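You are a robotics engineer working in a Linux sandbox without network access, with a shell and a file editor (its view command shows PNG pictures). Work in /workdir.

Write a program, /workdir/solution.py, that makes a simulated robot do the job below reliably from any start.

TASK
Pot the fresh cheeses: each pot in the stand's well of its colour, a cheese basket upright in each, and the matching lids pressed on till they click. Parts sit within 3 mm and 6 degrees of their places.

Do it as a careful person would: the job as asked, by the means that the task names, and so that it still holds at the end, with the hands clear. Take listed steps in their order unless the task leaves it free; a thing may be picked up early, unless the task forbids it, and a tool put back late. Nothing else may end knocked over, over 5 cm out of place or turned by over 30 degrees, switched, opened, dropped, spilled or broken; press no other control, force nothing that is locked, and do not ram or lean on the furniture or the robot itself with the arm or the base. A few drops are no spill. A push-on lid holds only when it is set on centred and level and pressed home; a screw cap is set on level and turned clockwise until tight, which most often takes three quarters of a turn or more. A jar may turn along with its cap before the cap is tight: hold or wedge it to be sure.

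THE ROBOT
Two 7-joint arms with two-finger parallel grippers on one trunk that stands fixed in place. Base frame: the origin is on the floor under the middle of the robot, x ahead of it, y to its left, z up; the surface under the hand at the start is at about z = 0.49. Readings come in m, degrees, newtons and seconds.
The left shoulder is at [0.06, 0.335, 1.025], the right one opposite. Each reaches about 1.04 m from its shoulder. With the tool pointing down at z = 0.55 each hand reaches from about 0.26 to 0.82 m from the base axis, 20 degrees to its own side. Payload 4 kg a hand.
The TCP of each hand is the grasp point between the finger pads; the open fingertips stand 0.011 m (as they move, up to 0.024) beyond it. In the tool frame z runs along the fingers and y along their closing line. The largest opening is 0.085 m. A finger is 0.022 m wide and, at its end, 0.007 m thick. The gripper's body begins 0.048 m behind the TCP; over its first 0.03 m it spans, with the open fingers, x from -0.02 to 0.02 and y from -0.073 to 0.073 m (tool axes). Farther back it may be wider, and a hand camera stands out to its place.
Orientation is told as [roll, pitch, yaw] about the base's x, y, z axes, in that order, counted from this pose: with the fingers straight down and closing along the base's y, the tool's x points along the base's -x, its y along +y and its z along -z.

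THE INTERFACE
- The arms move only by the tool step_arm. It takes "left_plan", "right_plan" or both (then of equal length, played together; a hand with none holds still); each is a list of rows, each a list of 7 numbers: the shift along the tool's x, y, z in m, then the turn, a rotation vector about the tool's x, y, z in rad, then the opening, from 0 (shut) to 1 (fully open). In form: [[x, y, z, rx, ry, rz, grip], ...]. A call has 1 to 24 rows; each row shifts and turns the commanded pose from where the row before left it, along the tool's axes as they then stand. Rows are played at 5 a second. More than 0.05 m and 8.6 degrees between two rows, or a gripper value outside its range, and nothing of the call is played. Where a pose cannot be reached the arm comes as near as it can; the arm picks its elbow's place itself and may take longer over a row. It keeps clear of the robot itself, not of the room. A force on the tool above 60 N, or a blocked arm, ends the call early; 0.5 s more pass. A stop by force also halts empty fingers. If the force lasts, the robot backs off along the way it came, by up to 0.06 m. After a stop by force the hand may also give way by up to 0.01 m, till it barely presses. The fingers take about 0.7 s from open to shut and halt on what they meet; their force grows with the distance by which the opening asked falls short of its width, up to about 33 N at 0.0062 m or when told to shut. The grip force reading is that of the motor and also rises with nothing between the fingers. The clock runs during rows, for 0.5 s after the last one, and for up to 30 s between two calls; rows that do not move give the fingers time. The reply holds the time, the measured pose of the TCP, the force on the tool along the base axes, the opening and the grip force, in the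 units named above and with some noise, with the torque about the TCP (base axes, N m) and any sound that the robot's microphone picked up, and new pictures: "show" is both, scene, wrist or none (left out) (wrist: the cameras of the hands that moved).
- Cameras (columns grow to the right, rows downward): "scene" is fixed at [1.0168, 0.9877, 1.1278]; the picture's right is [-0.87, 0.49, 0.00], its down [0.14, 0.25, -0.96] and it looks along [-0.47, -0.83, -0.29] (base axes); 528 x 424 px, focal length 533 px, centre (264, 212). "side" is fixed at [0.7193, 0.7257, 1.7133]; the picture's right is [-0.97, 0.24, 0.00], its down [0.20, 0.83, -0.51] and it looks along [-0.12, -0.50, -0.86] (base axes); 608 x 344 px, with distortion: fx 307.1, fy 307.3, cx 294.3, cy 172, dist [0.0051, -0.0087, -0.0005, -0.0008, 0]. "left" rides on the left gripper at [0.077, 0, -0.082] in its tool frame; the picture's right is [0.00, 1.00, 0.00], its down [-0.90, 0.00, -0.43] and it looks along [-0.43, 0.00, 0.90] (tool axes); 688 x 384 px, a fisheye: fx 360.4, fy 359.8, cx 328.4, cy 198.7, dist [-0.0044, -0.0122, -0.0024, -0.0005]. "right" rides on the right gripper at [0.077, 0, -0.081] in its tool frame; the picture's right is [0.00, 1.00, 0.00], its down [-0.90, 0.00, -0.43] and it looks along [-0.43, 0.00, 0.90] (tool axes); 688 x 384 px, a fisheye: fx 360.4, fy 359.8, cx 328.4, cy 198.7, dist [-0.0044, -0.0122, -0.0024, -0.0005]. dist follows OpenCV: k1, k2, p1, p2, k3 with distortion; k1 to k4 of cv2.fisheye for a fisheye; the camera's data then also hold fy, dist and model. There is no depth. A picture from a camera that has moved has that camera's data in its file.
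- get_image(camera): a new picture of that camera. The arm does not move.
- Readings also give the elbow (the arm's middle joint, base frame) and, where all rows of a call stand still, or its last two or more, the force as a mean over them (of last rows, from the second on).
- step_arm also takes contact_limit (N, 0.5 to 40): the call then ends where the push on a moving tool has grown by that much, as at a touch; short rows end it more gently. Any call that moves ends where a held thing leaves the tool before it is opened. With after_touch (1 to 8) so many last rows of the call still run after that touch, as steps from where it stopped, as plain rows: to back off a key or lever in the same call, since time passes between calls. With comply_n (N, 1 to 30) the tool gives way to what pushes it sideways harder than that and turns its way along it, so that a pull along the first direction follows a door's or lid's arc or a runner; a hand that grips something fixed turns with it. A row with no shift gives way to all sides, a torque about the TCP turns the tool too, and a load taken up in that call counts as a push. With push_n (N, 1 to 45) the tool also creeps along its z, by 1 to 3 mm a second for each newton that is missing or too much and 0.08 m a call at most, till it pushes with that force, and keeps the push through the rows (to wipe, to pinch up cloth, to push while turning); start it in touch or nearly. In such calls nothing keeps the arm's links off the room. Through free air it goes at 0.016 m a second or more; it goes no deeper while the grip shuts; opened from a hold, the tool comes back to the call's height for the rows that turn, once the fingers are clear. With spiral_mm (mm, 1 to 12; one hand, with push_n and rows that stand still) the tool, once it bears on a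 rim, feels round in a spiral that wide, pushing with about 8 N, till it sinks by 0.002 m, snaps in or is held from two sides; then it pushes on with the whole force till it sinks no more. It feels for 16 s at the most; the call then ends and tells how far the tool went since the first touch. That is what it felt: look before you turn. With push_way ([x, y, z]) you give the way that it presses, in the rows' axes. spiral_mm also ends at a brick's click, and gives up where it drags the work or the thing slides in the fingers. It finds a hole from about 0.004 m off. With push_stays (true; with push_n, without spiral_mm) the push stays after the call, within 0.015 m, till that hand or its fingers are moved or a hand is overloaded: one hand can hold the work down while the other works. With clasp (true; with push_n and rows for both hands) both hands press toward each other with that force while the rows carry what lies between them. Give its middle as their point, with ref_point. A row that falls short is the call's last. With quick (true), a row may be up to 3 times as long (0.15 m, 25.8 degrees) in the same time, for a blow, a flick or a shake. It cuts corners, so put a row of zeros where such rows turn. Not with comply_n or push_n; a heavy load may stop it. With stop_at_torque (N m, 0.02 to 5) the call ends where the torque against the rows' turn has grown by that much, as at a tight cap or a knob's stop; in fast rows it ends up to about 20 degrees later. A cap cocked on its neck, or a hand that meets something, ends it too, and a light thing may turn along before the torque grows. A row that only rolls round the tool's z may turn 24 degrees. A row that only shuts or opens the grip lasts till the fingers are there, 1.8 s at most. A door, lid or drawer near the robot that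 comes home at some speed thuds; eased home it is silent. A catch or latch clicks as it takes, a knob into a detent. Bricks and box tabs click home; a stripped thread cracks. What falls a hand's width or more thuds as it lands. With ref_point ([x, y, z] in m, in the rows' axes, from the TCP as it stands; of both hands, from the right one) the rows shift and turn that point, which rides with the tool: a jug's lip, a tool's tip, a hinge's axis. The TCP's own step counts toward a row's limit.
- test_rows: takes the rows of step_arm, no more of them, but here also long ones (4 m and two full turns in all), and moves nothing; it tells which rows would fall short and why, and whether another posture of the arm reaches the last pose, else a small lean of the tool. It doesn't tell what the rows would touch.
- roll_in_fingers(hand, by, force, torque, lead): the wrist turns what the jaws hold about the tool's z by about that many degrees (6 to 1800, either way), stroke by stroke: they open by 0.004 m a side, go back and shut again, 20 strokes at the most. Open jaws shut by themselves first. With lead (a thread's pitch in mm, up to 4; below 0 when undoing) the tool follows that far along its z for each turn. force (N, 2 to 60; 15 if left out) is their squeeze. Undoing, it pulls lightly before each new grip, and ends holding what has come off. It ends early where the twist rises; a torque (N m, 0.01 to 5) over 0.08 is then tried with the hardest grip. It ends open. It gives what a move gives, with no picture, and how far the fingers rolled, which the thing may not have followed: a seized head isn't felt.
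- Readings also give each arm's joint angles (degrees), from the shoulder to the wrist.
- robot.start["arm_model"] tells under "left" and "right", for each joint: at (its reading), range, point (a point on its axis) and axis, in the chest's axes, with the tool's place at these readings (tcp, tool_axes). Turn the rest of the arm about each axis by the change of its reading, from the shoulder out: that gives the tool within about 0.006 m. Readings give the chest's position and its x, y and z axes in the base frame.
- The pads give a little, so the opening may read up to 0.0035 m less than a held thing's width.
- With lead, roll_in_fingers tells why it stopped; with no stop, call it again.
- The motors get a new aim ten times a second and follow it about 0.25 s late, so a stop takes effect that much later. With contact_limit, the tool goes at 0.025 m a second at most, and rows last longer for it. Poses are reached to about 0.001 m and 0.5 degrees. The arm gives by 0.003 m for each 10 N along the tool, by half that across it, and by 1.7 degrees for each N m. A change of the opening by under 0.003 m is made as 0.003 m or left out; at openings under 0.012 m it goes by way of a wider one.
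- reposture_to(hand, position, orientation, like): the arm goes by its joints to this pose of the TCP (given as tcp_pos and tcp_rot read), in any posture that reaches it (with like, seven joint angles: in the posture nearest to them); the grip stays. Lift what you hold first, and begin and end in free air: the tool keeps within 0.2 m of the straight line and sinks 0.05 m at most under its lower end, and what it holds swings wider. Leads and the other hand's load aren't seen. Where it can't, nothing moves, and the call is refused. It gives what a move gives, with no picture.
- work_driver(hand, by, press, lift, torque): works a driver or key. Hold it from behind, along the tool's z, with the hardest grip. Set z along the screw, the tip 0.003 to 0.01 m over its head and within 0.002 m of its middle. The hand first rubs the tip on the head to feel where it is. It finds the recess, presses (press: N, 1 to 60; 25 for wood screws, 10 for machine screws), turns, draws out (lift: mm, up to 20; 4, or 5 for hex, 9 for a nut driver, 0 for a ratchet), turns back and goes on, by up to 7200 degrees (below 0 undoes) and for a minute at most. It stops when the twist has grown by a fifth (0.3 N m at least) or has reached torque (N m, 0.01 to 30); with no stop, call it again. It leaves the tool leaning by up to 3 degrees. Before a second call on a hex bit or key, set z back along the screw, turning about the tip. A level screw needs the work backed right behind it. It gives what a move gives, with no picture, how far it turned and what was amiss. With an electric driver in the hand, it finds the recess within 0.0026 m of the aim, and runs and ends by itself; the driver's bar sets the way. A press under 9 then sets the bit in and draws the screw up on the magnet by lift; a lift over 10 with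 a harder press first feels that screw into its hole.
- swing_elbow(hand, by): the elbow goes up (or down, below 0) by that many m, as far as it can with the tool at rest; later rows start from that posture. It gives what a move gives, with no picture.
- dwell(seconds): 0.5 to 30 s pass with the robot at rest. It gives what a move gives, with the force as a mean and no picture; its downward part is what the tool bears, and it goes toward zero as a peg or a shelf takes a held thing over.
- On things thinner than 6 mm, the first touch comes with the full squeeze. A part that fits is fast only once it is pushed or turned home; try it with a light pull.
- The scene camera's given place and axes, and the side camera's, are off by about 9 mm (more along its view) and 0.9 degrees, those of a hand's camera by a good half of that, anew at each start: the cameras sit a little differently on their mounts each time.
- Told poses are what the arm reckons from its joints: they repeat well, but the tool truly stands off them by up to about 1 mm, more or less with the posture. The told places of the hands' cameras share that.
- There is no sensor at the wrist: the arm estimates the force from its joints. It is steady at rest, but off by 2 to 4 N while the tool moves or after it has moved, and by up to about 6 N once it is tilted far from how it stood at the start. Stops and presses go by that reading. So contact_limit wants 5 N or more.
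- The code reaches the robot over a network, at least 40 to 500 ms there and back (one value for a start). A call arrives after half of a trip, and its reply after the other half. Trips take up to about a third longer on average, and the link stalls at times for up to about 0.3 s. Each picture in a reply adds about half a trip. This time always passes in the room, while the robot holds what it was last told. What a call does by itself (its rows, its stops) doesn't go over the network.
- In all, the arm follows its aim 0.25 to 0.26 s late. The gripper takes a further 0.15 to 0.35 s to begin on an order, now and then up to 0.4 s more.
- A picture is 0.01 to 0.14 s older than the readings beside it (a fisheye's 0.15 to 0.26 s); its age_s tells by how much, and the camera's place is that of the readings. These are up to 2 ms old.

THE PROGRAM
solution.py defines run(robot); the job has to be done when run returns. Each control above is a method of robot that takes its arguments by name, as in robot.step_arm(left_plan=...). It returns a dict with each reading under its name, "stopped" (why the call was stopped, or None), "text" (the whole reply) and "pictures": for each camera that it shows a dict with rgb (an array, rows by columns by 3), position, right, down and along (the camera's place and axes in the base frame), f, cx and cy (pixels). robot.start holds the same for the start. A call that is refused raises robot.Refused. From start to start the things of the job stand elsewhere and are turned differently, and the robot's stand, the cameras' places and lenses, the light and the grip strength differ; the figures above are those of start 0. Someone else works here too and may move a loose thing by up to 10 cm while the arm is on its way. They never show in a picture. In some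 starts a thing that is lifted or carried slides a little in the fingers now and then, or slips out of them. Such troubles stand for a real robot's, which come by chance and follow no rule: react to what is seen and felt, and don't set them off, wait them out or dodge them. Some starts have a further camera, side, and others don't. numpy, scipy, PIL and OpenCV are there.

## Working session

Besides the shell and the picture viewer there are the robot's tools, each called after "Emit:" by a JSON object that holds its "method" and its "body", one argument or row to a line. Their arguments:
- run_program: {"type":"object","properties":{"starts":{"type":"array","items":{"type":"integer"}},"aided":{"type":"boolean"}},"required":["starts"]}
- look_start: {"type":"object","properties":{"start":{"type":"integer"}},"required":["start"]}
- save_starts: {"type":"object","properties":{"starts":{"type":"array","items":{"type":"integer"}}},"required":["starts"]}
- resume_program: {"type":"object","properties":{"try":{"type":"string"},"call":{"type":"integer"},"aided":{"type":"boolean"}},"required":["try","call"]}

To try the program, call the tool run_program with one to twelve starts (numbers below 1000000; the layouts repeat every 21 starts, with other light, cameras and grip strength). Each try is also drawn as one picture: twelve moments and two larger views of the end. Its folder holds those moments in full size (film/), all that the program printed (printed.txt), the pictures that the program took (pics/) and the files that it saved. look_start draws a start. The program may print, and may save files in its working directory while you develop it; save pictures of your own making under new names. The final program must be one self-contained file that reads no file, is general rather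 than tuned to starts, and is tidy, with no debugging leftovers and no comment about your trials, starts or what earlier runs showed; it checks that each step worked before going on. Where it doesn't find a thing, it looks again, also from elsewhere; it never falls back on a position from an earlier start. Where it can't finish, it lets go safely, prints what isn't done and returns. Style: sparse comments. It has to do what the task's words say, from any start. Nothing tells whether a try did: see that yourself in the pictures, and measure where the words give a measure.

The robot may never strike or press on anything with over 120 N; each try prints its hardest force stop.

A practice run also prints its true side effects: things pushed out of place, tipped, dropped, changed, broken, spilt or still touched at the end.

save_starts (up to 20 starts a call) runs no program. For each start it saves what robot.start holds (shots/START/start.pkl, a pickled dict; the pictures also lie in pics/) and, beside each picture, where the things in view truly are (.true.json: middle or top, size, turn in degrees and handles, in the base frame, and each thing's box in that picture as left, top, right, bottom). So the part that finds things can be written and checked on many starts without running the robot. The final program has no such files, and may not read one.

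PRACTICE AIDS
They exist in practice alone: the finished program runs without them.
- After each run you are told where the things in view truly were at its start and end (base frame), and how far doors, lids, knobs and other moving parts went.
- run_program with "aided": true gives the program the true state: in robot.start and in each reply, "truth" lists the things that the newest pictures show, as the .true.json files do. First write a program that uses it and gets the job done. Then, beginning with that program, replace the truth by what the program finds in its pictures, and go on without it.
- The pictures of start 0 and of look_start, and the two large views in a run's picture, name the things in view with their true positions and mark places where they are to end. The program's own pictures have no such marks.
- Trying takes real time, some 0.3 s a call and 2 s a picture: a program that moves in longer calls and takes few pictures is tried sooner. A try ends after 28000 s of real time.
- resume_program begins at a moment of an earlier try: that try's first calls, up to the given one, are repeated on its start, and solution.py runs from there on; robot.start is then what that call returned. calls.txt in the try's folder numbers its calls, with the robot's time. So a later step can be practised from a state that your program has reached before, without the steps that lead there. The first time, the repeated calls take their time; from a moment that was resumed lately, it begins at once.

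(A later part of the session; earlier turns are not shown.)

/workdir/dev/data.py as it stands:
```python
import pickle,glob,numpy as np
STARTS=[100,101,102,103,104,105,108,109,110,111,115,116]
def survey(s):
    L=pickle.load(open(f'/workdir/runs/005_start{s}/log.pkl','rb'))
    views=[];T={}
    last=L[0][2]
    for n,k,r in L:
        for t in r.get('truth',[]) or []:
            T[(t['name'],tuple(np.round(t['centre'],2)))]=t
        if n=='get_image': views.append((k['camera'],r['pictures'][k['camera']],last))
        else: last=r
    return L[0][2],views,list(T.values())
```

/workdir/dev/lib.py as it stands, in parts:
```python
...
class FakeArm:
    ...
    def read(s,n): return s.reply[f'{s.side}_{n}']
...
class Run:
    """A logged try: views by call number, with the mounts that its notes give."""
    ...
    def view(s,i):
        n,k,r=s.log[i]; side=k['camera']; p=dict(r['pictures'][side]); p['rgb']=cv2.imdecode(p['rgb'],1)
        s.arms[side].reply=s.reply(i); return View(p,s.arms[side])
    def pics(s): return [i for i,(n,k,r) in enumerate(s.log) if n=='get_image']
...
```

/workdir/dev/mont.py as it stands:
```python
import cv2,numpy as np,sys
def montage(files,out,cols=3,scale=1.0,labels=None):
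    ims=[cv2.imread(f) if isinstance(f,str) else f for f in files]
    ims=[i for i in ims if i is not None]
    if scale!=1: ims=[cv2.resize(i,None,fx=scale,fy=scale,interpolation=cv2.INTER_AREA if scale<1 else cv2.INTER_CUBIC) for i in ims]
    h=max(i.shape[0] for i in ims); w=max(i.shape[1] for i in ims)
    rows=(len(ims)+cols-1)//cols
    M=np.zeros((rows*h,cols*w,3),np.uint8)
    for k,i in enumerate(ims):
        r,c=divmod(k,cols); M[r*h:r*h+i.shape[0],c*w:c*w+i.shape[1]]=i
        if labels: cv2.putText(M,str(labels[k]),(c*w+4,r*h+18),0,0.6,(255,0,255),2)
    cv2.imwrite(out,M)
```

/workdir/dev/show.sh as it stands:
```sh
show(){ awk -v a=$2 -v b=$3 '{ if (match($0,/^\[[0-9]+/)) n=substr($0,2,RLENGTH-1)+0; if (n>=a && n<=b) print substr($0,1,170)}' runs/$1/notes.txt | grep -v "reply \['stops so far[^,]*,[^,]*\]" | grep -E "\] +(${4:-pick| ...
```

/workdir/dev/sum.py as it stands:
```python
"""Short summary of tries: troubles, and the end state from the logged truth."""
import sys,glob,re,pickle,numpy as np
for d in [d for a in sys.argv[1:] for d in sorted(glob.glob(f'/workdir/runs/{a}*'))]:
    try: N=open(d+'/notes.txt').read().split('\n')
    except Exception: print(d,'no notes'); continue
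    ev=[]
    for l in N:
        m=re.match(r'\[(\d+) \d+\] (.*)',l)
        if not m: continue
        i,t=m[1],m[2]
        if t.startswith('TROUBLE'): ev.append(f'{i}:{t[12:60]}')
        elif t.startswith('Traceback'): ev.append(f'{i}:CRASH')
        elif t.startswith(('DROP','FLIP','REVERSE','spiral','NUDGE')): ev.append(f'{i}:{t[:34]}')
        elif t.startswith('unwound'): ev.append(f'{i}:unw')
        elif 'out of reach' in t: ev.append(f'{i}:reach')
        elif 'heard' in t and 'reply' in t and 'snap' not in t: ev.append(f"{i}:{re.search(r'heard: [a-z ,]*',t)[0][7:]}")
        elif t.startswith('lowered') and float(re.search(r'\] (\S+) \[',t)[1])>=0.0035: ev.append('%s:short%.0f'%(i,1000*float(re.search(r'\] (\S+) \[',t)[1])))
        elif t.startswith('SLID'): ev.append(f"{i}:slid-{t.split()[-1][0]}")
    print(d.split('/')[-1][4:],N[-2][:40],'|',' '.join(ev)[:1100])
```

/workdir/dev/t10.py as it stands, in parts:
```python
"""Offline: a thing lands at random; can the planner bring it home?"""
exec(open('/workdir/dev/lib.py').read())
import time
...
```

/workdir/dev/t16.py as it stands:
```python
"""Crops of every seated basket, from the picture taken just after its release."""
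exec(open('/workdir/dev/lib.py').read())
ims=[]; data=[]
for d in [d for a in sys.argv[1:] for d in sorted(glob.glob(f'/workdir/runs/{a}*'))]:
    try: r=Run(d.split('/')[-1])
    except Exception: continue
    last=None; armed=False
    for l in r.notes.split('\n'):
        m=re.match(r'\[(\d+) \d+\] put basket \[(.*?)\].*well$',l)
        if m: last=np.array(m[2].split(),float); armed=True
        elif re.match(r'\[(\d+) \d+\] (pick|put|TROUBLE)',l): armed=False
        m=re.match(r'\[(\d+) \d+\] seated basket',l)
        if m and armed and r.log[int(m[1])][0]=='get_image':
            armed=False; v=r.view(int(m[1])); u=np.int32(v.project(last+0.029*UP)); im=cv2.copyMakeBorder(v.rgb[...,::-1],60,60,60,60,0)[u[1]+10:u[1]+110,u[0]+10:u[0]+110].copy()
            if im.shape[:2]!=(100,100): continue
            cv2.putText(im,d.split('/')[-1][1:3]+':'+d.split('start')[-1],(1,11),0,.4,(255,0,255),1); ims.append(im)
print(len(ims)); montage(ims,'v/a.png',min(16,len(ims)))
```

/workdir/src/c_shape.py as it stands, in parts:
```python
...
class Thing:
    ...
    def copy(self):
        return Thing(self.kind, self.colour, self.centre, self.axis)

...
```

Emit:
{"method": "run_program", "body": {
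  "starts": [441,447,451,452,453,454,455,456,457,458,459,460]
}}

```text
start 441: the program ran to its end; ended at 476 s after 322 calls; force stops 0; side effects: none; picture: runs/018_start441/film.png
truly, at the start (base frame, m): pot stand middle [0.61, 0.18, 0.798], turned -90.0 degrees; red cheese pot middle [0.457, 0.245, 0.809], turned 94.0 degrees; cheese basket middle [0.562, 0.424, 0.813], turned -109.0 degrees; blue cheese pot middle [0.545, 0.025, 0.809], turned -90.0 degrees; cheese basket middle [0.558, -0.065, 0.813], turned 93.0 degrees; green cheese pot middle [0.66, 0.025, 0.809], turned -90.0 degrees; cheese basket middle [0.74, -0.178, 0.813], turned 95.0 degrees; yellow cheese pot middle [0.794, 0.322, 0.798], turned 87.0 degrees; cheese basket middle [0.636, 0.357, 0.813], turned -80.0 degrees; red pot lid middle [0.694, -0.071, 0.795], turned 131.0 degrees; blue pot lid middle [0.729, 0.569, 0.791], turned 140.0 degrees; green pot lid middle [0.451, 0.421, 0.795], turned -30.0 degrees; yellow pot lid middle [0.533, -0.188, 0.795], turned 20.0 degrees; black work board middle [0.6, 0.18, 0.777], turned -90.0 degrees
truly, at the end (base frame, m): pot stand middle [0.61, 0.18, 0.798], turned -90.0 degrees; red cheese pot middle [0.565, 0.228, 0.823], turned 143.0 degrees; cheese basket middle [0.565, 0.228, 0.831], turned -169.0 degrees; blue cheese pot middle [0.565, 0.131, 0.823], turned -120.0 degrees; cheese basket middle [0.658, 0.132, 0.831], turned 36.0 degrees; green cheese pot middle [0.656, 0.227, 0.823], turned -119.0 degrees; cheese basket middle [0.656, 0.227, 0.831], turned 82.0 degrees; yellow cheese pot middle [0.657, 0.131, 0.823], turned -97.0 degrees; cheese basket middle [0.565, 0.131, 0.831], turned -140.0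 degrees; red pot lid middle [0.565, 0.228, 0.853], turned 111.0 degrees; blue pot lid middle [0.565, 0.131, 0.853], turned 9.0 degrees; green pot lid middle [0.656, 0.227, 0.853], turned -10.0 degrees; yellow pot lid middle [0.657, 0.131, 0.853], turned 41.0 degrees
All four cheeses are potted.

start 447: the program ran to its end; ended at 640 s after 378 calls; force stops 0; side effects: none; picture: runs/018_start447/film.png
truly, at the start (base frame, m): pot stand middle [0.61, 0.23, 0.798], turned -90.0 degrees; red cheese pot middle [0.429, 0.327, 0.802], turned -13.0 degrees; cheese basket middle [0.545, 0.47, 0.813], turned -90.0 degrees; blue cheese pot middle [0.533, 0.046, 0.809], turned 66.0 degrees; cheese basket middle [0.527, -0.189, 0.799], turned 116.0 degrees; green cheese pot middle [0.795, 0.145, 0.797], turned -88.0 degrees; cheese basket middle [0.626, -0.026, 0.813], turned 134.0 degrees; yellow cheese pot middle [0.769, 0.276, 0.803], turned -42.0 degrees; cheese basket middle [0.681, 0.456, 0.813], turned 0.0 degrees; red pot lid middle [0.723, -0.107, 0.795], turned 142.0 degrees; blue pot lid middle [0.614, 0.593, 0.795], turned -73.0 degrees; green pot lid middle [0.508, 0.548, 0.795], turned -149.0 degrees; yellow pot lid middle [0.514, -0.09, 0.795], turned -21.0 degrees; black work board middle [0.6, 0.23, 0.777], turned -90.0 degrees
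truly, at the end (base frame, m): pot stand middle [0.61, 0.23, 0.798], turned -90.0 degrees; red cheese pot middle [0.565, 0.278, 0.823], turned 81.0 degrees; cheese basket middle [0.566, 0.278, 0.831], turned -148.0 degrees; blue cheese pot middle [0.565, 0.182, 0.823], turned -20.0 degrees; cheese basket middle [0.658, 0.278, 0.831], turned 38.0 degrees; green cheese pot middle [0.658, 0.278, 0.823], turned 165.0 degrees; cheese basket middle [0.658, 0.181, 0.831], turned 133.0 degrees; yellow cheese pot middle [0.657, 0.182, 0.823], turned -67.0 degrees; cheese basket middle [0.565, 0.182, 0.831], turned 1.0 degrees; red pot lid middle [0.565, 0.278, 0.853], turned 80.0 degrees; blue pot lid middle [0.565, 0.182, 0.853], turned -73.0 degrees; green pot lid middle [0.658, 0.278, 0.853], turned 152.0 degrees; yellow pot lid middle [0.657, 0.182, 0.853], turned -20.0 degrees; black work board middle [0.6, 0.23, 0.777], turned -90.0 degrees
All four cheeses are potted.

start 451: the program ran to its end; ended at 798 s after 461 calls; force stops 0; side effects: none; picture: runs/018_start451/film.png
truly, at the start (base frame, m): pot stand middle [0.61, 0.23, 0.798], turned -90.0 degrees; red cheese pot middle [0.403, 0.332, 0.797], turned -80.0 degrees; cheese basket middle [0.522, 0.491, 0.813], turned -7.0 degrees; blue cheese pot middle [0.529, 0.042, 0.809], turned 167.0 degrees; cheese basket middle [0.547, -0.082, 0.813], turned 83.0 degrees; green cheese pot middle [0.77, 0.171, 0.803], turned 114.0 degrees; cheese basket middle [0.73, -0.048, 0.813], turned -87.0 degrees; yellow cheese pot middle [0.636, 0.507, 0.809], turned -65.0 degrees; cheese basket middle [0.813, 0.423, 0.792], turned 91.0 degrees; red pot lid middle [0.728, -0.125, 0.795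], turned -158.0 degrees; blue pot lid middle [0.69, 0.603, 0.795], turned -53.0 degrees; green pot lid middle [0.54, 0.558, 0.795], turned 180.0 degrees; yellow pot lid middle [0.524, -0.17, 0.79], turned 10.0 degrees; black work board middle [0.6, 0.23, 0.777], turned -90.0 degrees
truly, at the end (base frame, m): pot stand middle [0.61, 0.23, 0.798], turned -90.0 degrees; red cheese pot middle [0.565, 0.278, 0.823], turned 25.0 degrees; cheese basket middle [0.566, 0.182, 0.831], turned -8.0 degrees; blue cheese pot middle [0.566, 0.182, 0.823], turned 167.0 degrees; cheese basket middle [0.657, 0.183, 0.831], turned 22.0 degrees; green cheese pot middle [0.658, 0.278, 0.823], turned 10.0 degrees; cheese basket middle [0.657, 0.278, 0.831], turned -162.0 degrees; yellow cheese pot middle [0.657, 0.183, 0.823], turned -65.0 degrees; cheese basket middle [0.565, 0.279, 0.831], turned 174.0 degrees; red pot lid middle [0.565, 0.278, 0.853], turned -161.0 degrees; blue pot lid middle [0.566, 0.182, 0.853], turned -153.0 degrees; green pot lid middle [0.658, 0.278, 0.853], turned 75.0 degrees; yellow pot lid middle [0.657, 0.183, 0.853], turned 80.0 degrees; black work board middle [0.6, 0.23, 0.777], turned -90.0 degrees
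All four cheeses are potted.

start 452: the program ran to its end; ended at 1006 s after 649 calls; force stops 0; side effects: none; picture: runs/018_start452/film.png
truly, at the start (base frame, m): pot stand middle [0.573, 0.14, 0.798], turned -85.0 degrees; red cheese pot middle [0.473, 0.311, 0.809], turned -69.0 degrees; cheese basket middle [0.607, 0.434, 0.813], turned -14.0 degrees; blue cheese pot middle [0.535, -0.099, 0.809], turned -80.0 degrees; cheese basket middle [0.549, -0.28, 0.799], turned -107.0 degrees; green cheese pot middle [0.798, 0.181, 0.797], turned 69.0 degrees; cheese basket middle [0.617, -0.109, 0.813], turned 45.0 degrees; yellow cheese pot middle [0.74, 0.321, 0.809], turned -111.0 degrees; cheese basket middle [0.614, 0.339, 0.813], turned 51.0 degrees; red pot lid middle [0.72, -0.196, 0.795], turned 146.0 degrees; blue pot lid middle [0.7, 0.442, 0.795], turned -38.0 degrees; green pot lid middle [0.44, 0.433, 0.791], turned -48.0 degrees; yellow pot lid middle [0.536, -0.18, 0.795], turned 79.0 degrees; black work board middle [0.601, 0.126, 0.777], turned -91.0 degrees
truly, at the end (base frame, m): pot stand middle [0.572, 0.141, 0.798], turned -85.0 degrees; red cheese pot middle [0.522, 0.184, 0.823], turned -68.0 degrees; cheese basket middle [0.523, 0.184, 0.831], turned -73.0 degrees; blue cheese pot middle [0.531, 0.089, 0.823], turned -19.0 degrees; cheese basket middle [0.615, 0.192, 0.831], turned -121.0 degrees; green cheese pot middle [0.614, 0.192, 0.823], turned -50.0 degrees; cheese basket middle [0.623, 0.097, 0.831], turned 136.0 degrees; yellow cheese pot middle [0.623, 0.097, 0.823], turned -140.0 degrees; cheese basket middle [0.53, 0.088, 0.831], turned -10.0 degrees; red pot lid middle [0.522, 0.184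, 0.853], turned -124.0 degrees; blue pot lid middle [0.531, 0.089, 0.853], turned -67.0 degrees; green pot lid middle [0.614, 0.192, 0.853], turned 174.0 degrees; yellow pot lid middle [0.623, 0.097, 0.853], turned 170.0 degrees
truly, parts that move: white mailer front wall turns from 90 (shut) to 0 (open) degrees: 0 at the start, 0 to 0 on the way, 0 at the end
All four cheeses are potted.

start 453: the program ran to its end; ended at 511 s after 339 calls; force stops 0; side effects: none; picture: runs/018_start453/film.png
truly, at the start (base frame, m): pot stand middle [0.61, 0.23, 0.798], turned -90.0 degrees; red cheese pot middle [0.452, 0.382, 0.809], turned -138.0 degrees; cheese basket middle [0.504, 0.559, 0.813], turned 86.0 degrees; blue cheese pot middle [0.545, 0.075, 0.809], turned -90.0 degrees; cheese basket middle [0.484, -0.107, 0.813], turned 25.0 degrees; green cheese pot middle [0.793, 0.17, 0.797], turned -70.0 degrees; cheese basket middle [0.734, -0.082, 0.813], turned -147.0 degrees; yellow cheese pot middle [0.612, 0.385, 0.809], turned 54.0 degrees; cheese basket middle [0.747, 0.401, 0.813], turned -88.0 degrees; red pot lid middle [0.612, -0.067, 0.795], turned -179.0 degrees; blue pot lid middle [0.671, 0.608, 0.795], turned 124.0 degrees; green pot lid middle [0.462, 0.481, 0.795], turned -64.0 degrees; yellow pot lid middle [0.597, -0.17, 0.79], turned 56.0 degrees; black work board middle [0.6, 0.23, 0.777], turned -90.0 degrees
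truly, at the end (base frame, m): pot stand middle [0.61, 0.23, 0.798], turned -90.0 degrees; red cheese pot middle [0.565, 0.277, 0.823], turned 3.0 degrees; cheese basket middle [0.657, 0.183, 0.831], turned 84.0 degrees; blue cheese pot middle [0.566, 0.181, 0.823], turned -90.0 degrees; cheese basket middle [0.658, 0.277, 0.831], turned -31.0 degrees; green cheese pot middle [0.657, 0.277, 0.823], turned 126.0 degrees; cheese basket middle [0.565, 0.276, 0.831], turned -178.0 degrees; yellow cheese pot middle [0.657, 0.182, 0.823], turned -36.0 degrees; cheese basket middle [0.566, 0.181, 0.831], turned -119.0 degrees; red pot lid middle [0.565, 0.277, 0.853], turned 180.0 degrees; blue pot lid middle [0.566, 0.181, 0.853], turned 34.0 degrees; green pot lid middle [0.657, 0.277, 0.853], turned -53.0 degrees; yellow pot lid middle [0.657, 0.182, 0.853], turned 17.0 degrees; black work board middle [0.6, 0.23, 0.777], turned -90.0 degrees
All four cheeses are potted.

start 454: the program ran to its end; ended at 451 s after 295 calls; force stops 0; side effects: none; picture: runs/018_start454/film.png
truly, at the start (base frame, m): pot stand middle [0.66, 0.23, 0.798], turned -90.0 degrees; red cheese pot middle [0.544, 0.382, 0.809], turned 1.0 degrees; cheese basket middle [0.624, 0.558, 0.813], turned 8.0 degrees; blue cheese pot middle [0.595, 0.075, 0.809], turned -90.0 degrees; cheese basket middle [0.595, -0.01, 0.813], turned -90.0 degrees; green cheese pot middle [0.797, 0.074, 0.809], turned -92.0 degrees; cheese basket middle [0.71, -0.01, 0.813], turned -90.0 degrees; yellow cheese pot middle [0.672, 0.387, 0.809], turned -106.0 degrees; cheese basket middle [0.752, 0.462, 0.813], turned -174.0 degrees; red pot lid middle [0.726, -0.079, 0.795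], turned -91.0 degrees; blue pot lid middle [0.78, 0.612, 0.791], turned 34.0 degrees; green pot lid middle [0.488, 0.501, 0.792], turned 120.0 degrees; yellow pot lid middle [0.611, -0.131, 0.795], turned 19.0 degrees; black work board middle [0.65, 0.23, 0.777], turned -90.0 degrees
truly, at the end (base frame, m): pot stand middle [0.66, 0.23, 0.798], turned -90.0 degrees; red cheese pot middle [0.615, 0.277, 0.823], turned 1.0 degrees; cheese basket middle [0.706, 0.278, 0.831], turned -52.0 degrees; blue cheese pot middle [0.615, 0.181, 0.823], turned 21.0 degrees; cheese basket middle [0.614, 0.278, 0.831], turned -150.0 degrees; green cheese pot middle [0.706, 0.278, 0.823], turned -109.0 degrees; cheese basket middle [0.614, 0.181, 0.831], turned -106.0 degrees; yellow cheese pot middle [0.706, 0.182, 0.823], turned 174.0 degrees; cheese basket middle [0.706, 0.182, 0.831], turned 128.0 degrees; red pot lid middle [0.615, 0.277, 0.853], turned -141.0 degrees; blue pot lid middle [0.615, 0.181, 0.853], turned -85.0 degrees; green pot lid middle [0.706, 0.278, 0.853], turned 12.0 degrees; yellow pot lid middle [0.706, 0.182, 0.853], turned -1.0 degrees
All four cheeses are potted.

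start 455: the program ran to its end; ended at 635 s after 404 calls; force stops 0; side effects: none; picture: runs/018_start455/film.png
truly, at the start (base frame, m): pot stand middle [0.66, 0.18, 0.798], turned -90.0 degrees; red cheese pot middle [0.512, 0.294, 0.809], turned -23.0 degrees; cheese basket middle [0.595, 0.42, 0.813], turned -90.0 degrees; blue cheese pot middle [0.595, 0.025, 0.809], turned -90.0 degrees; cheese basket middle [0.605, -0.051, 0.813], turned 38.0 degrees; green cheese pot middle [0.699, 0.04, 0.809], turned -88.0 degrees; cheese basket middle [0.719, -0.11, 0.813], turned 123.0 degrees; yellow cheese pot middle [0.694, 0.348, 0.809], turned 87.0 degrees; cheese basket middle [0.86, 0.398, 0.792], turned -93.0 degrees; red pot lid middle [0.739, -0.214, 0.791], turned -108.0 degrees; blue pot lid middle [0.651, 0.551, 0.795], turned -111.0 degrees; green pot lid middle [0.49, 0.502, 0.792], turned -98.0 degrees; yellow pot lid middle [0.643, -0.22, 0.79], turned 62.0 degrees; black work board middle [0.65, 0.18, 0.777], turned -90.0 degrees
truly, at the end (base frame, m): pot stand middle [0.66, 0.18, 0.798], turned -90.0 degrees; red cheese pot middle [0.615, 0.227, 0.823], turned -23.0 degrees; cheese basket middle [0.615, 0.227, 0.831], turned -90.0 degrees; blue cheese pot middle [0.614, 0.132, 0.823], turned 20.0 degrees; cheese basket middle [0.615, 0.132, 0.831], turned 41.0 degrees; green cheese pot middle [0.707, 0.227, 0.823], turned -139.0 degrees; cheese basket middle [0.708, 0.132, 0.831], turned -166.0 degrees; yellow cheese pot middle [0.707, 0.132, 0.823], turned 87.0 degrees; cheese basket middle [0.707, 0.227, 0.831], turned 94.0 degrees; red pot lid middle [0.615, 0.227, 0.853], turned 14.0 degrees; blue pot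 lid middle [0.614, 0.132, 0.853], turned -170.0 degrees; green pot lid middle [0.707, 0.227, 0.853], turned -39.0 degrees; yellow pot lid middle [0.707, 0.132, 0.853], turned 24.0 degrees
All four cheeses are potted.

start 456: the program ran to its end; ended at 534 s after 283 calls; force stops 0; side effects: none; picture: runs/018_start456/film.png
truly, at the start (base frame, m): pot stand middle [0.61, 0.18, 0.798], turned -90.0 degrees; red cheese pot middle [0.505, 0.344, 0.809], turned 151.0 degrees; cheese basket middle [0.475, 0.464, 0.813], turned 94.0 degrees; blue cheese pot middle [0.532, 0.013, 0.809], turned 75.0 degrees; cheese basket middle [0.551, -0.076, 0.813], turned 153.0 degrees; green cheese pot middle [0.71, 0.024, 0.809], turned -89.0 degrees; cheese basket middle [0.722, -0.104, 0.813], turned -179.0 degrees; yellow cheese pot middle [0.77, 0.213, 0.803], turned -58.0 degrees; cheese basket middle [0.654, 0.32, 0.813], turned -165.0 degrees; red pot lid middle [0.731, -0.177, 0.795], turned 93.0 degrees; blue pot lid middle [0.67, 0.57, 0.792], turned 179.0 degrees; green pot lid middle [0.746, 0.505, 0.795], turned 85.0 degrees; yellow pot lid middle [0.509, -0.171, 0.795], turned -37.0 degrees; black work board middle [0.6, 0.18, 0.777], turned -90.0 degrees
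truly, at the end (base frame, m): pot stand middle [0.61, 0.18, 0.798], turned -90.0 degrees; red cheese pot middle [0.565, 0.228, 0.823], turned 151.0 degrees; cheese basket middle [0.657, 0.229, 0.831], turned 106.0 degrees; blue cheese pot middle [0.566, 0.132, 0.823], turned 38.0 degrees; cheese basket middle [0.566, 0.229, 0.831], turned 93.0 degrees; green cheese pot middle [0.657, 0.228, 0.823], turned -149.0 degrees; cheese basket middle [0.658, 0.131, 0.831], turned -88.0 degrees; yellow cheese pot middle [0.658, 0.132, 0.823], turned 115.0 degrees; cheese basket middle [0.566, 0.132, 0.831], turned 104.0 degrees; red pot lid middle [0.565, 0.228, 0.853], turned 173.0 degrees; blue pot lid middle [0.566, 0.132, 0.853], turned 67.0 degrees; green pot lid middle [0.657, 0.228, 0.853], turned 16.0 degrees; yellow pot lid middle [0.658, 0.132, 0.853], turned -6.0 degrees
All four cheeses are potted.

start 457: the program ran to its end; ended at 496 s after 301 calls; force stops 0; side effects: none; picture: runs/018_start457/film.png
truly, at the start (base frame, m): pot stand middle [0.61, 0.18, 0.798], turned -90.0 degrees; red cheese pot middle [0.545, 0.335, 0.809], turned -90.0 degrees; cheese basket middle [0.666, 0.503, 0.813], turned 146.0 degrees; blue cheese pot middle [0.552, -0.234, 0.795], turned -85.0 degrees; cheese basket middle [0.471, -0.185, 0.813], turned -166.0 degrees; green cheese pot middle [0.66, 0.025, 0.809], turned -90.0 degrees; cheese basket middle [0.741, -0.173, 0.813], turned -6.0 degrees; yellow cheese pot middle [0.66, 0.335, 0.809], turned -90.0 degrees; cheese basket middle [0.65, 0.408, 0.813], turned 5.0 degrees; red pot lid middle [0.734, -0.084, 0.795], turned 24.0 degrees; blue pot lid middle [0.748, 0.48, 0.795],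 turned -104.0 degrees; green pot lid middle [0.508, 0.424, 0.795], turned 39.0 degrees; yellow pot lid middle [0.523, -0.064, 0.795], turned -160.0 degrees; black work board middle [0.6, 0.18, 0.777], turned -90.0 degrees
truly, at the end (base frame, m): pot stand middle [0.61, 0.18, 0.798], turned -90.0 degrees; red cheese pot middle [0.565, 0.227, 0.823], turned 178.0 degrees; cheese basket middle [0.565, 0.226, 0.831], turned 88.0 degrees; blue cheese pot middle [0.566, 0.132, 0.823], turned -39.0 degrees; cheese basket middle [0.658, 0.227, 0.831], turned -140.0 degrees; green cheese pot middle [0.658, 0.227, 0.823], turned -118.0 degrees; cheese basket middle [0.656, 0.132, 0.831], turned 49.0 degrees; yellow cheese pot middle [0.656, 0.132, 0.823], turned 168.0 degrees; cheese basket middle [0.566, 0.132, 0.831], turned -51.0 degrees; red pot lid middle [0.565, 0.227, 0.853], turned 54.0 degrees; blue pot lid middle [0.566, 0.132, 0.853], turned -174.0 degrees; green pot lid middle [0.658, 0.227, 0.853], turned -21.0 degrees; yellow pot lid middle [0.656, 0.132, 0.853], turned 140.0 degrees
All four cheeses are potted.

start 458: the program ran to its end; ended at 541 s after 339 calls; force stops 0; side effects: none; picture: runs/018_start458/film.png
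truly, at the start (base frame, m): pot stand middle [0.66, 0.13, 0.798], turned -90.0 degrees; red cheese pot middle [0.501, 0.235, 0.809], turned -155.0 degrees; cheese basket middle [0.6, 0.355, 0.813], turned 124.0 degrees; blue cheese pot middle [0.581, -0.025, 0.809], turned 159.0 degrees; cheese basket middle [0.616, -0.124, 0.813], turned 8.0 degrees; green cheese pot middle [0.773, -0.027, 0.809], turned -107.0 degrees; cheese basket middle [0.737, -0.125, 0.813], turned 41.0 degrees; yellow cheese pot middle [0.714, 0.343, 0.809], turned -152.0 degrees; cheese basket middle [0.859, 0.362, 0.792], turned 89.0 degrees; red pot lid middle [0.716, -0.262, 0.792], turned 28.0 degrees; blue pot lid middle [0.701, 0.492, 0.795], turned 85.0 degrees; green pot lid middle [0.795, 0.467, 0.795], turned 45.0 degrees; yellow pot lid middle [0.534, -0.184, 0.795], turned -79.0 degrees; black work board middle [0.65, 0.13, 0.777], turned -90.0 degrees
truly, at the end (base frame, m): pot stand middle [0.661, 0.13, 0.798], turned -90.0 degrees; red cheese pot middle [0.616, 0.178, 0.823], turned 116.0 degrees; cheese basket middle [0.616, 0.081, 0.831], turned 64.0 degrees; blue cheese pot middle [0.616, 0.081, 0.823], turned 60.0 degrees; cheese basket middle [0.616, 0.177, 0.831], turned -14.0 degrees; green cheese pot middle [0.708, 0.177, 0.823], turned -167.0 degrees; cheese basket middle [0.707, 0.083, 0.831], turned 89.0 degrees; yellow cheese pot middle [0.707, 0.082, 0.823], turned -171.0 degrees; cheese basket middle [0.709, 0.177, 0.831], turned -122.0 degrees; red pot lid middle [0.616, 0.178, 0.853], turned 151.0 degrees; blue pot lid middle [0.616, 0.081, 0.853], turned 85.0 degrees; green pot lid middle [0.708, 0.177, 0.853], turned -48.0 degrees; yellow pot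 lid middle [0.707, 0.082, 0.853], turned -59.0 degrees
All four cheeses are potted.

start 459: the program ran to its end; ended at 559 s after 334 calls; force stops 0; side effects: none; picture: runs/018_start459/film.png
truly, at the start (base frame, m): pot stand middle [0.66, 0.13, 0.798], turned -90.0 degrees; red cheese pot middle [0.458, 0.25, 0.797], turned 71.0 degrees; cheese basket middle [0.636, 0.379, 0.813], turned 179.0 degrees; blue cheese pot middle [0.595, -0.025, 0.809], turned -90.0 degrees; cheese basket middle [0.596, -0.314, 0.792], turned 1.0 degrees; green cheese pot middle [0.819, -0.02, 0.803], turned -19.0 degrees; cheese basket middle [0.703, -0.174, 0.813], turned 162.0 degrees; yellow cheese pot middle [0.71, 0.285, 0.809], turned -90.0 degrees; cheese basket middle [0.78, 0.349, 0.813], turned 98.0 degrees; red pot lid middle [0.789, -0.13, 0.795], turned -5.0 degrees; blue pot lid middle [0.532, 0.364, 0.795], turned -162.0 degrees; green pot lid middle [0.756, 0.487, 0.795], turned 58.0 degrees; yellow pot lid middle [0.57, -0.18, 0.795], turned -1.0 degrees; black work board middle [0.65, 0.13, 0.777], turned -90.0 degrees
truly, at the end (base frame, m): pot stand middle [0.66, 0.13, 0.798], turned -90.0 degrees; red cheese pot middle [0.615, 0.178, 0.823], turned -107.0 degrees; cheese basket middle [0.615, 0.178, 0.831], turned 118.0 degrees; blue cheese pot middle [0.615, 0.081, 0.823], turned -42.0 degrees; cheese basket middle [0.708, 0.178, 0.831], turned -97.0 degrees; green cheese pot middle [0.707, 0.178, 0.823], turned 23.0 degrees; cheese basket middle [0.708, 0.081, 0.831], turned -149.0 degrees; yellow cheese pot middle [0.707, 0.082, 0.823], turned -100.0 degrees; cheese basket middle [0.615, 0.082, 0.831], turned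 39.0 degrees; red pot lid middle [0.615, 0.178, 0.853], turned 35.0 degrees; blue pot lid middle [0.615, 0.081, 0.853], turned 138.0 degrees; green pot lid middle [0.707, 0.178, 0.853], turned -22.0 degrees; yellow pot lid middle [0.707, 0.082, 0.853], turned -11.0 degrees
All four cheeses are potted.

start 460: the program ran to its end; ended at 709 s after 361 calls; force stops 0; side effects: none; picture: runs/018_start460/film.png
truly, at the start (base frame, m): pot stand middle [0.66, 0.28, 0.798], turned -90.0 degrees; red cheese pot middle [0.518, 0.481, 0.809], turned 111.0 degrees; cheese basket middle [0.655, 0.537, 0.813], turned 33.0 degrees; blue cheese pot middle [0.595, 0.125, 0.809], turned -90.0 degrees; cheese basket middle [0.643, 0.047, 0.813], turned 67.0 degrees; green cheese pot middle [0.732, 0.127, 0.809], turned -34.0 degrees; cheese basket middle [0.862, -0.029, 0.792], turned -92.0 degrees; yellow cheese pot middle [0.674, 0.427, 0.809], turned -88.0 degrees; cheese basket middle [0.746, 0.475, 0.813], turned 168.0 degrees; red pot lid middle [0.687, -0.092, 0.795], turned -177.0 degrees; blue pot lid middle [0.793, 0.632, 0.795], turned 136.0 degrees; green pot lid middle [0.552, 0.592, 0.795], turned -18.0 degrees; yellow pot lid middle [0.595, -0.112, 0.792], turned 116.0 degrees; black work board middle [0.65, 0.28, 0.777], turned -90.0 degrees
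truly, at the end (base frame, m): pot stand middle [0.66, 0.28, 0.798], turned -90.0 degrees; red cheese pot middle [0.615, 0.328, 0.823], turned 107.0 degrees; cheese basket middle [0.707, 0.233, 0.831], turned -27.0 degrees; blue cheese pot middle [0.616, 0.231, 0.823], turned 37.0 degrees; cheese basket middle [0.615, 0.327, 0.831], turned -45.0 degrees; green cheese pot middle [0.706, 0.327, 0.823], turned -83.0 degrees; cheese basket middle [0.707, 0.326, 0.831], turned 96.0 degrees; yellow cheese pot middle [0.707, 0.232, 0.823], turned -88.0 degrees; cheese basket middle [0.615, 0.232, 0.831], turned 109.0 degrees; red pot lid middle [0.615, 0.328, 0.853], turned 149.0 degrees; blue pot lid middle [0.616, 0.231, 0.853], turned 36.0 degrees; green pot lid middle [0.706, 0.327, 0.853], turned -78.0 degrees; yellow pot lid middle [0.707, 0.232, 0.853], turned -176.0 degrees; black work board middle [0.65, 0.28, 0.777], turned -90.0 degrees
All four cheeses are potted.
```

```bash
cd /workdir && python3 dev/sum.py 018 | cut -c1-900; python3 dev/t16.py 018
```

```text
start441 [322 476] real 982 cpu 44 | 57:thing new lies next to the red pot 211:slid-b 232:short4
start447 [378 639] real 1219 cpu 51 | 121:unw 129:left arm was stopped: stopped in row 5 (left han 162:left arm was stopped: stopped in row 5 (left han 174:yellow pot is not where it was 260:slid-b 329:slid-l
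start451 [461 798] real 1439 cpu 58 | 65:slid-p 76:left arm was stopped: stopped in row 5 (left han 98:slid-p 180:slid-b 182:slid-b 215:thud 215:right arm was stopped: stopped in row 5 (right h 251:thud 251:right arm was stopped: stopped in row 9 (right h 308:thud 308:left arm was stopped: stopped in row 6 (left han 353:thing new lies next to the blue lid 374:short5 375:spiral {} [ 0.0009 -0.0016  0.0013 417:slid-l 419:slid-l
start452 [649 1006] real 1955 cpu 111 | 64:slid-p 111:green pot is not between the fingers 132:short14 137:short19 138:slid-p 141:slid-p 144:short14 145:slid-p 148:slid-p 151:short16 158:short15 163:short16 170:short21 171:slid-p 175:short22 180:slid-p 183:short8 192:green pot is not between the fingers 211:slid-p 214:short12 215:slid-p 219:short14 227:short20 232:short20 239:short19 240:slid-p 244:short13 249:slid-p 252:short16 257:short17 265:short7 274:green pot is not between the fingers 294:slid-p 297:short13 302:short12 303:slid-p 309:slid-p 312:short21 313:slid-p 316:slid-p 319:short17 320:slid-p 326:short19 331:short19 337:slid-p 340:slid-p 343:short15 353:green pot is not between the fingers 373:green pot is not between the fingers 393:green pot is not between the fingers 409:unw 438:slid-p
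start453 [339 511] real 1011 cpu 46 | 81:slid-p 100:slid-p 126:thing new lies next to the green pot 173:basket is not where it was 300:slid-l 332:unw
start454 [295 451] real 948 cpu 43 | 66:slid-p 90:green pot is not where it was
start455 [404 635] real 1207 cpu 55 | 166:slid-b 174:REVERSE basket 174:basket is not where it was 196:slid-b 196:basket could not be set down 211:hand met something on its way to the basket 224:hand met something on its way to the basket 237:hand met something on its way to the basket 247:unw 336:short4 359:unw
start456 [283 534] real 1018 cpu 40 | 48:short4
start457 [301 496] real 998 cpu 44 | 39:yellow pot is not where it was 91:slid-p 180:slid-b
start458 [339 541] real 1078 cpu 47 | 81:slid-p 197:basket is not where it was 259:slid-l
start459 [334 559] real 1059 cpu 44 | 204:slid-b 241:short6 242:spiral {} [ 0.0008 -0.0006  0.0003
start460 [361 709] real 1269 cpu 50 | 36:unw 91:red pot is not where it was 193:thud 193:right arm was stopped: stopped in row 18 (right  211:slid-b 213:slid-b 230:slid-b 237:basket does not sit right 338:slid-l
48
```

View /workdir/v/a.png

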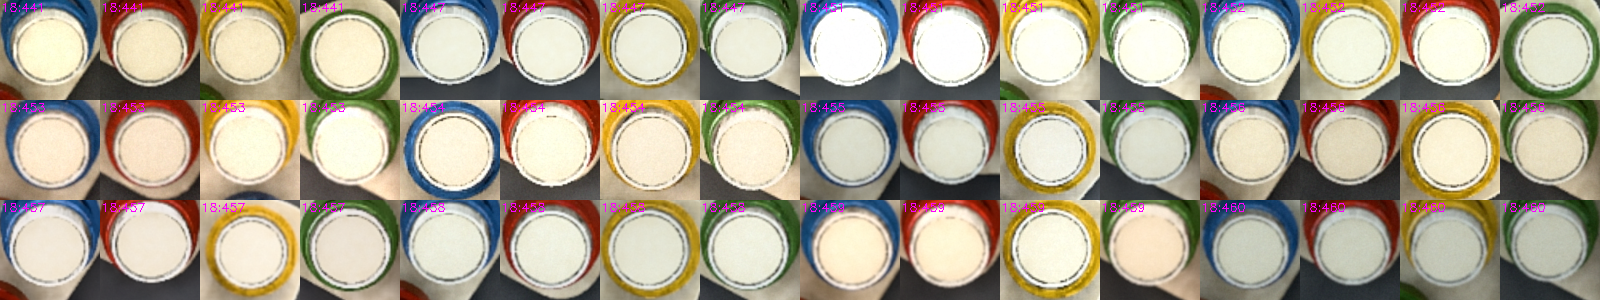

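```bash
cd /workdir && . dev/show.sh; show 018_start452 0 150 "pick green|put green|TROUBLE|try green.* pot|around green|confirm green|load green|lowered|calib|FLIP" 34 | cut -c1-160; python3 - <<'E'
exec(open('/workdir/dev/lib.py').read())
r=Run('018_start452'); P=[i for i in r.pics() if 105<=i<=138]; print(P)
ims=[]
for i in P[:15]:
    im=r.view(i).rgb[...,::-1][:,130:530].copy(); cv2.putText(im,str(i),(5,25),0,.8,(0,0,255),2); ims.append(cv2.resize(im,None,fx=.8,fy=.8))
montage(ims,'v/a.png',5)
E
```

```text
[34 68] try green 1 [0.7977 0.1807 0.8036] green pot [0.7958 0.1797 0.7975] [-0.9961  0.0364 -0.0801] 0.4564 (np.float64(0.47272951121054685), 413)
[34 68] calibrated [array([-0.0001,  0.0006,  0.0011, -0.0083,  0.0079, -0.0071]), array([-0.0003,  0.0039,  0.0045,  0.0035,  0.0003, -0.0026])] 0.7833 14 ['gr
[48 107] lowered [ 0.001   0.0004 -0.    ] 0.0005 [0.1, 0.6, 0.9] True 
[52 110] pick green pot 5.3578
[55 120] confirm green pot [0.001  0.0001 0.    ] 0.5581 111
[57 122] confirm green pot [0.0009 0.0002 0.    ] 0.4558 109
[59 125] around green pot [0.0114 0.0003 0.0202] [-0.7028 -0.0028 -0.7114] [-0.0009 -0.0008  0.0008] [ 0.0034 -0.0582 -0.0008] 0.5498
[61 129] put green pot [ 0.38   -0.02    0.7943] [-0. -0.  1.] 3.3512 None
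[64 136] load green pot [ 0.0032  0.0008 -0.0003] [-0.0022 -0.0095  0.0022] 0.6115 0.0512 [ 0.0104 -0.      0.0211] [-0.7007 -0.     -0.7135]
[66 138] load green pot [-0.0002 -0.0003 -0.0006] [-0.0166 -0.0053  0.0168] 0.5868 0.0512 [0.0136 0.0008 0.0208] [-0.7029 -0.0095 -0.7112]
[67 139] lowered [ 0.0001 -0.0001 -0.    ] -0.0011 [0.2, 0.7, -0.2] False 
[70 143] confirm green pot [-0.0022  0.0002  0.    ] 0.4299 103
[84 168] lowered [-0.0007 -0.     -0.    ] 0.0005 [-0.5, 1.4, 3.6] False 
[101 189] lowered [-0.     -0.0006 -0.    ] -0.0001 [-1.3, 1.3, 3.2] False 
[105 193] pick green pot 0.2403
[107 197] confirm green pot [0.0028 0.001  0.    ] 0.4395 83
[109 198] confirm green pot [-0.0002 -0.0023  0.    ] 0.4825 91
[111 201] around green pot [ 0.0002 -0.0002  0.0184] [-0.0017  0.0035 -1.    ] [ 0.0039 -0.001  -0.0067] [ 0.0127 -0.009   0.0001] 0.5503
[111 201] TROUBLE the green pot is not between the fingers
[119 212] pick green pot 0.2403
[121 215] confirm green pot [-0.0042 -0.0009  0.    ] 0.5417 85
[123 217] confirm green pot [0.0005 0.0003 0.    ] 0.5629 89
[125 219] around green pot [-0.0008 -0.0004  0.0193] [ 0.0042  0.0024 -1.    ] [ 0.0017 -0.0017 -0.0004] [ 0.0052 -0.017   0.0001] 0.5346
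[127 223] put green pot [0.6147 0.1913 0.8223] [0. 0. 1.] 0.2388 green well
[129 226] load green pot [-0.001   0.0013  0.0014] [-0.0006 -0.0315  0.0005] 0.6027 0.0520 [ 0.0009 -0.      0.0189] [ 0.0094 -0.     -1.    ]
[131 228] load green pot [ 0.0005  0.0005 -0.001 ] [ 0.0021 -0.0012  0.    ] 0.5173 0.0516 [ 0.0009 -0.      0.0189] [ 0.0094 -0.     -1.    ]
[132 230] lowered [-0.0002  0.0007 -0.    ] 0.0144 [-0.4, -1.5, 0.4] True 
[133 230] load green pot [ 0.0031  0.0002 -0.0008] [-0.05    0.0103  0.0008] 0.5541 0.0516 [ 0.0009 -0.      0.0189] [ 0.0094 -0.     -1.    ]
[136 233] load green pot [ 0.0006  0.0003 -0.0006] [0.0077 0.0009 0.0001] 0.4830 0.0516 [ 0.0009 -0.      0.0189] [ 0.0094 -0.     -1.    ]
[137 235] lowered [-0.0005 -0.0005 -0.    ] 0.0191 [0.3, 0.9, -0.3] True 
[138 235] load green pot [ 0.0002 -0.0003 -0.0022] [ 0.1657 -0.0102  0.0155] 0.6006 0.0512 [ 0.0009 -0.      0.0189] [ 0.0094 -0.     -1.    ]
[139 236] put green pot [0.6144 0.1922 0.8223] [0. 0. 1.] 0.9883 green well
[141 239] load green pot [-0.0025  0.0019  0.0025] [ 0.0174 -0.0505  0.0051] 0.6116 0.0512 [ 0.0011 -0.0003  0.0167] [ 0.1751 -0.0102 -0.9845]
[143 240] load green pot [ 0.0012 -0.0009 -0.001 ] [-0.0154  0.0251 -0.0041] 0.5794 0.0512 [-0.0014  0.0016  0.0192] [ 0.1925 -0.0607 -0.9794]

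[105, 107, 109, 111, 115, 117, 119, 121, 123, 125, 129, 131, 133, 136, 138]
```

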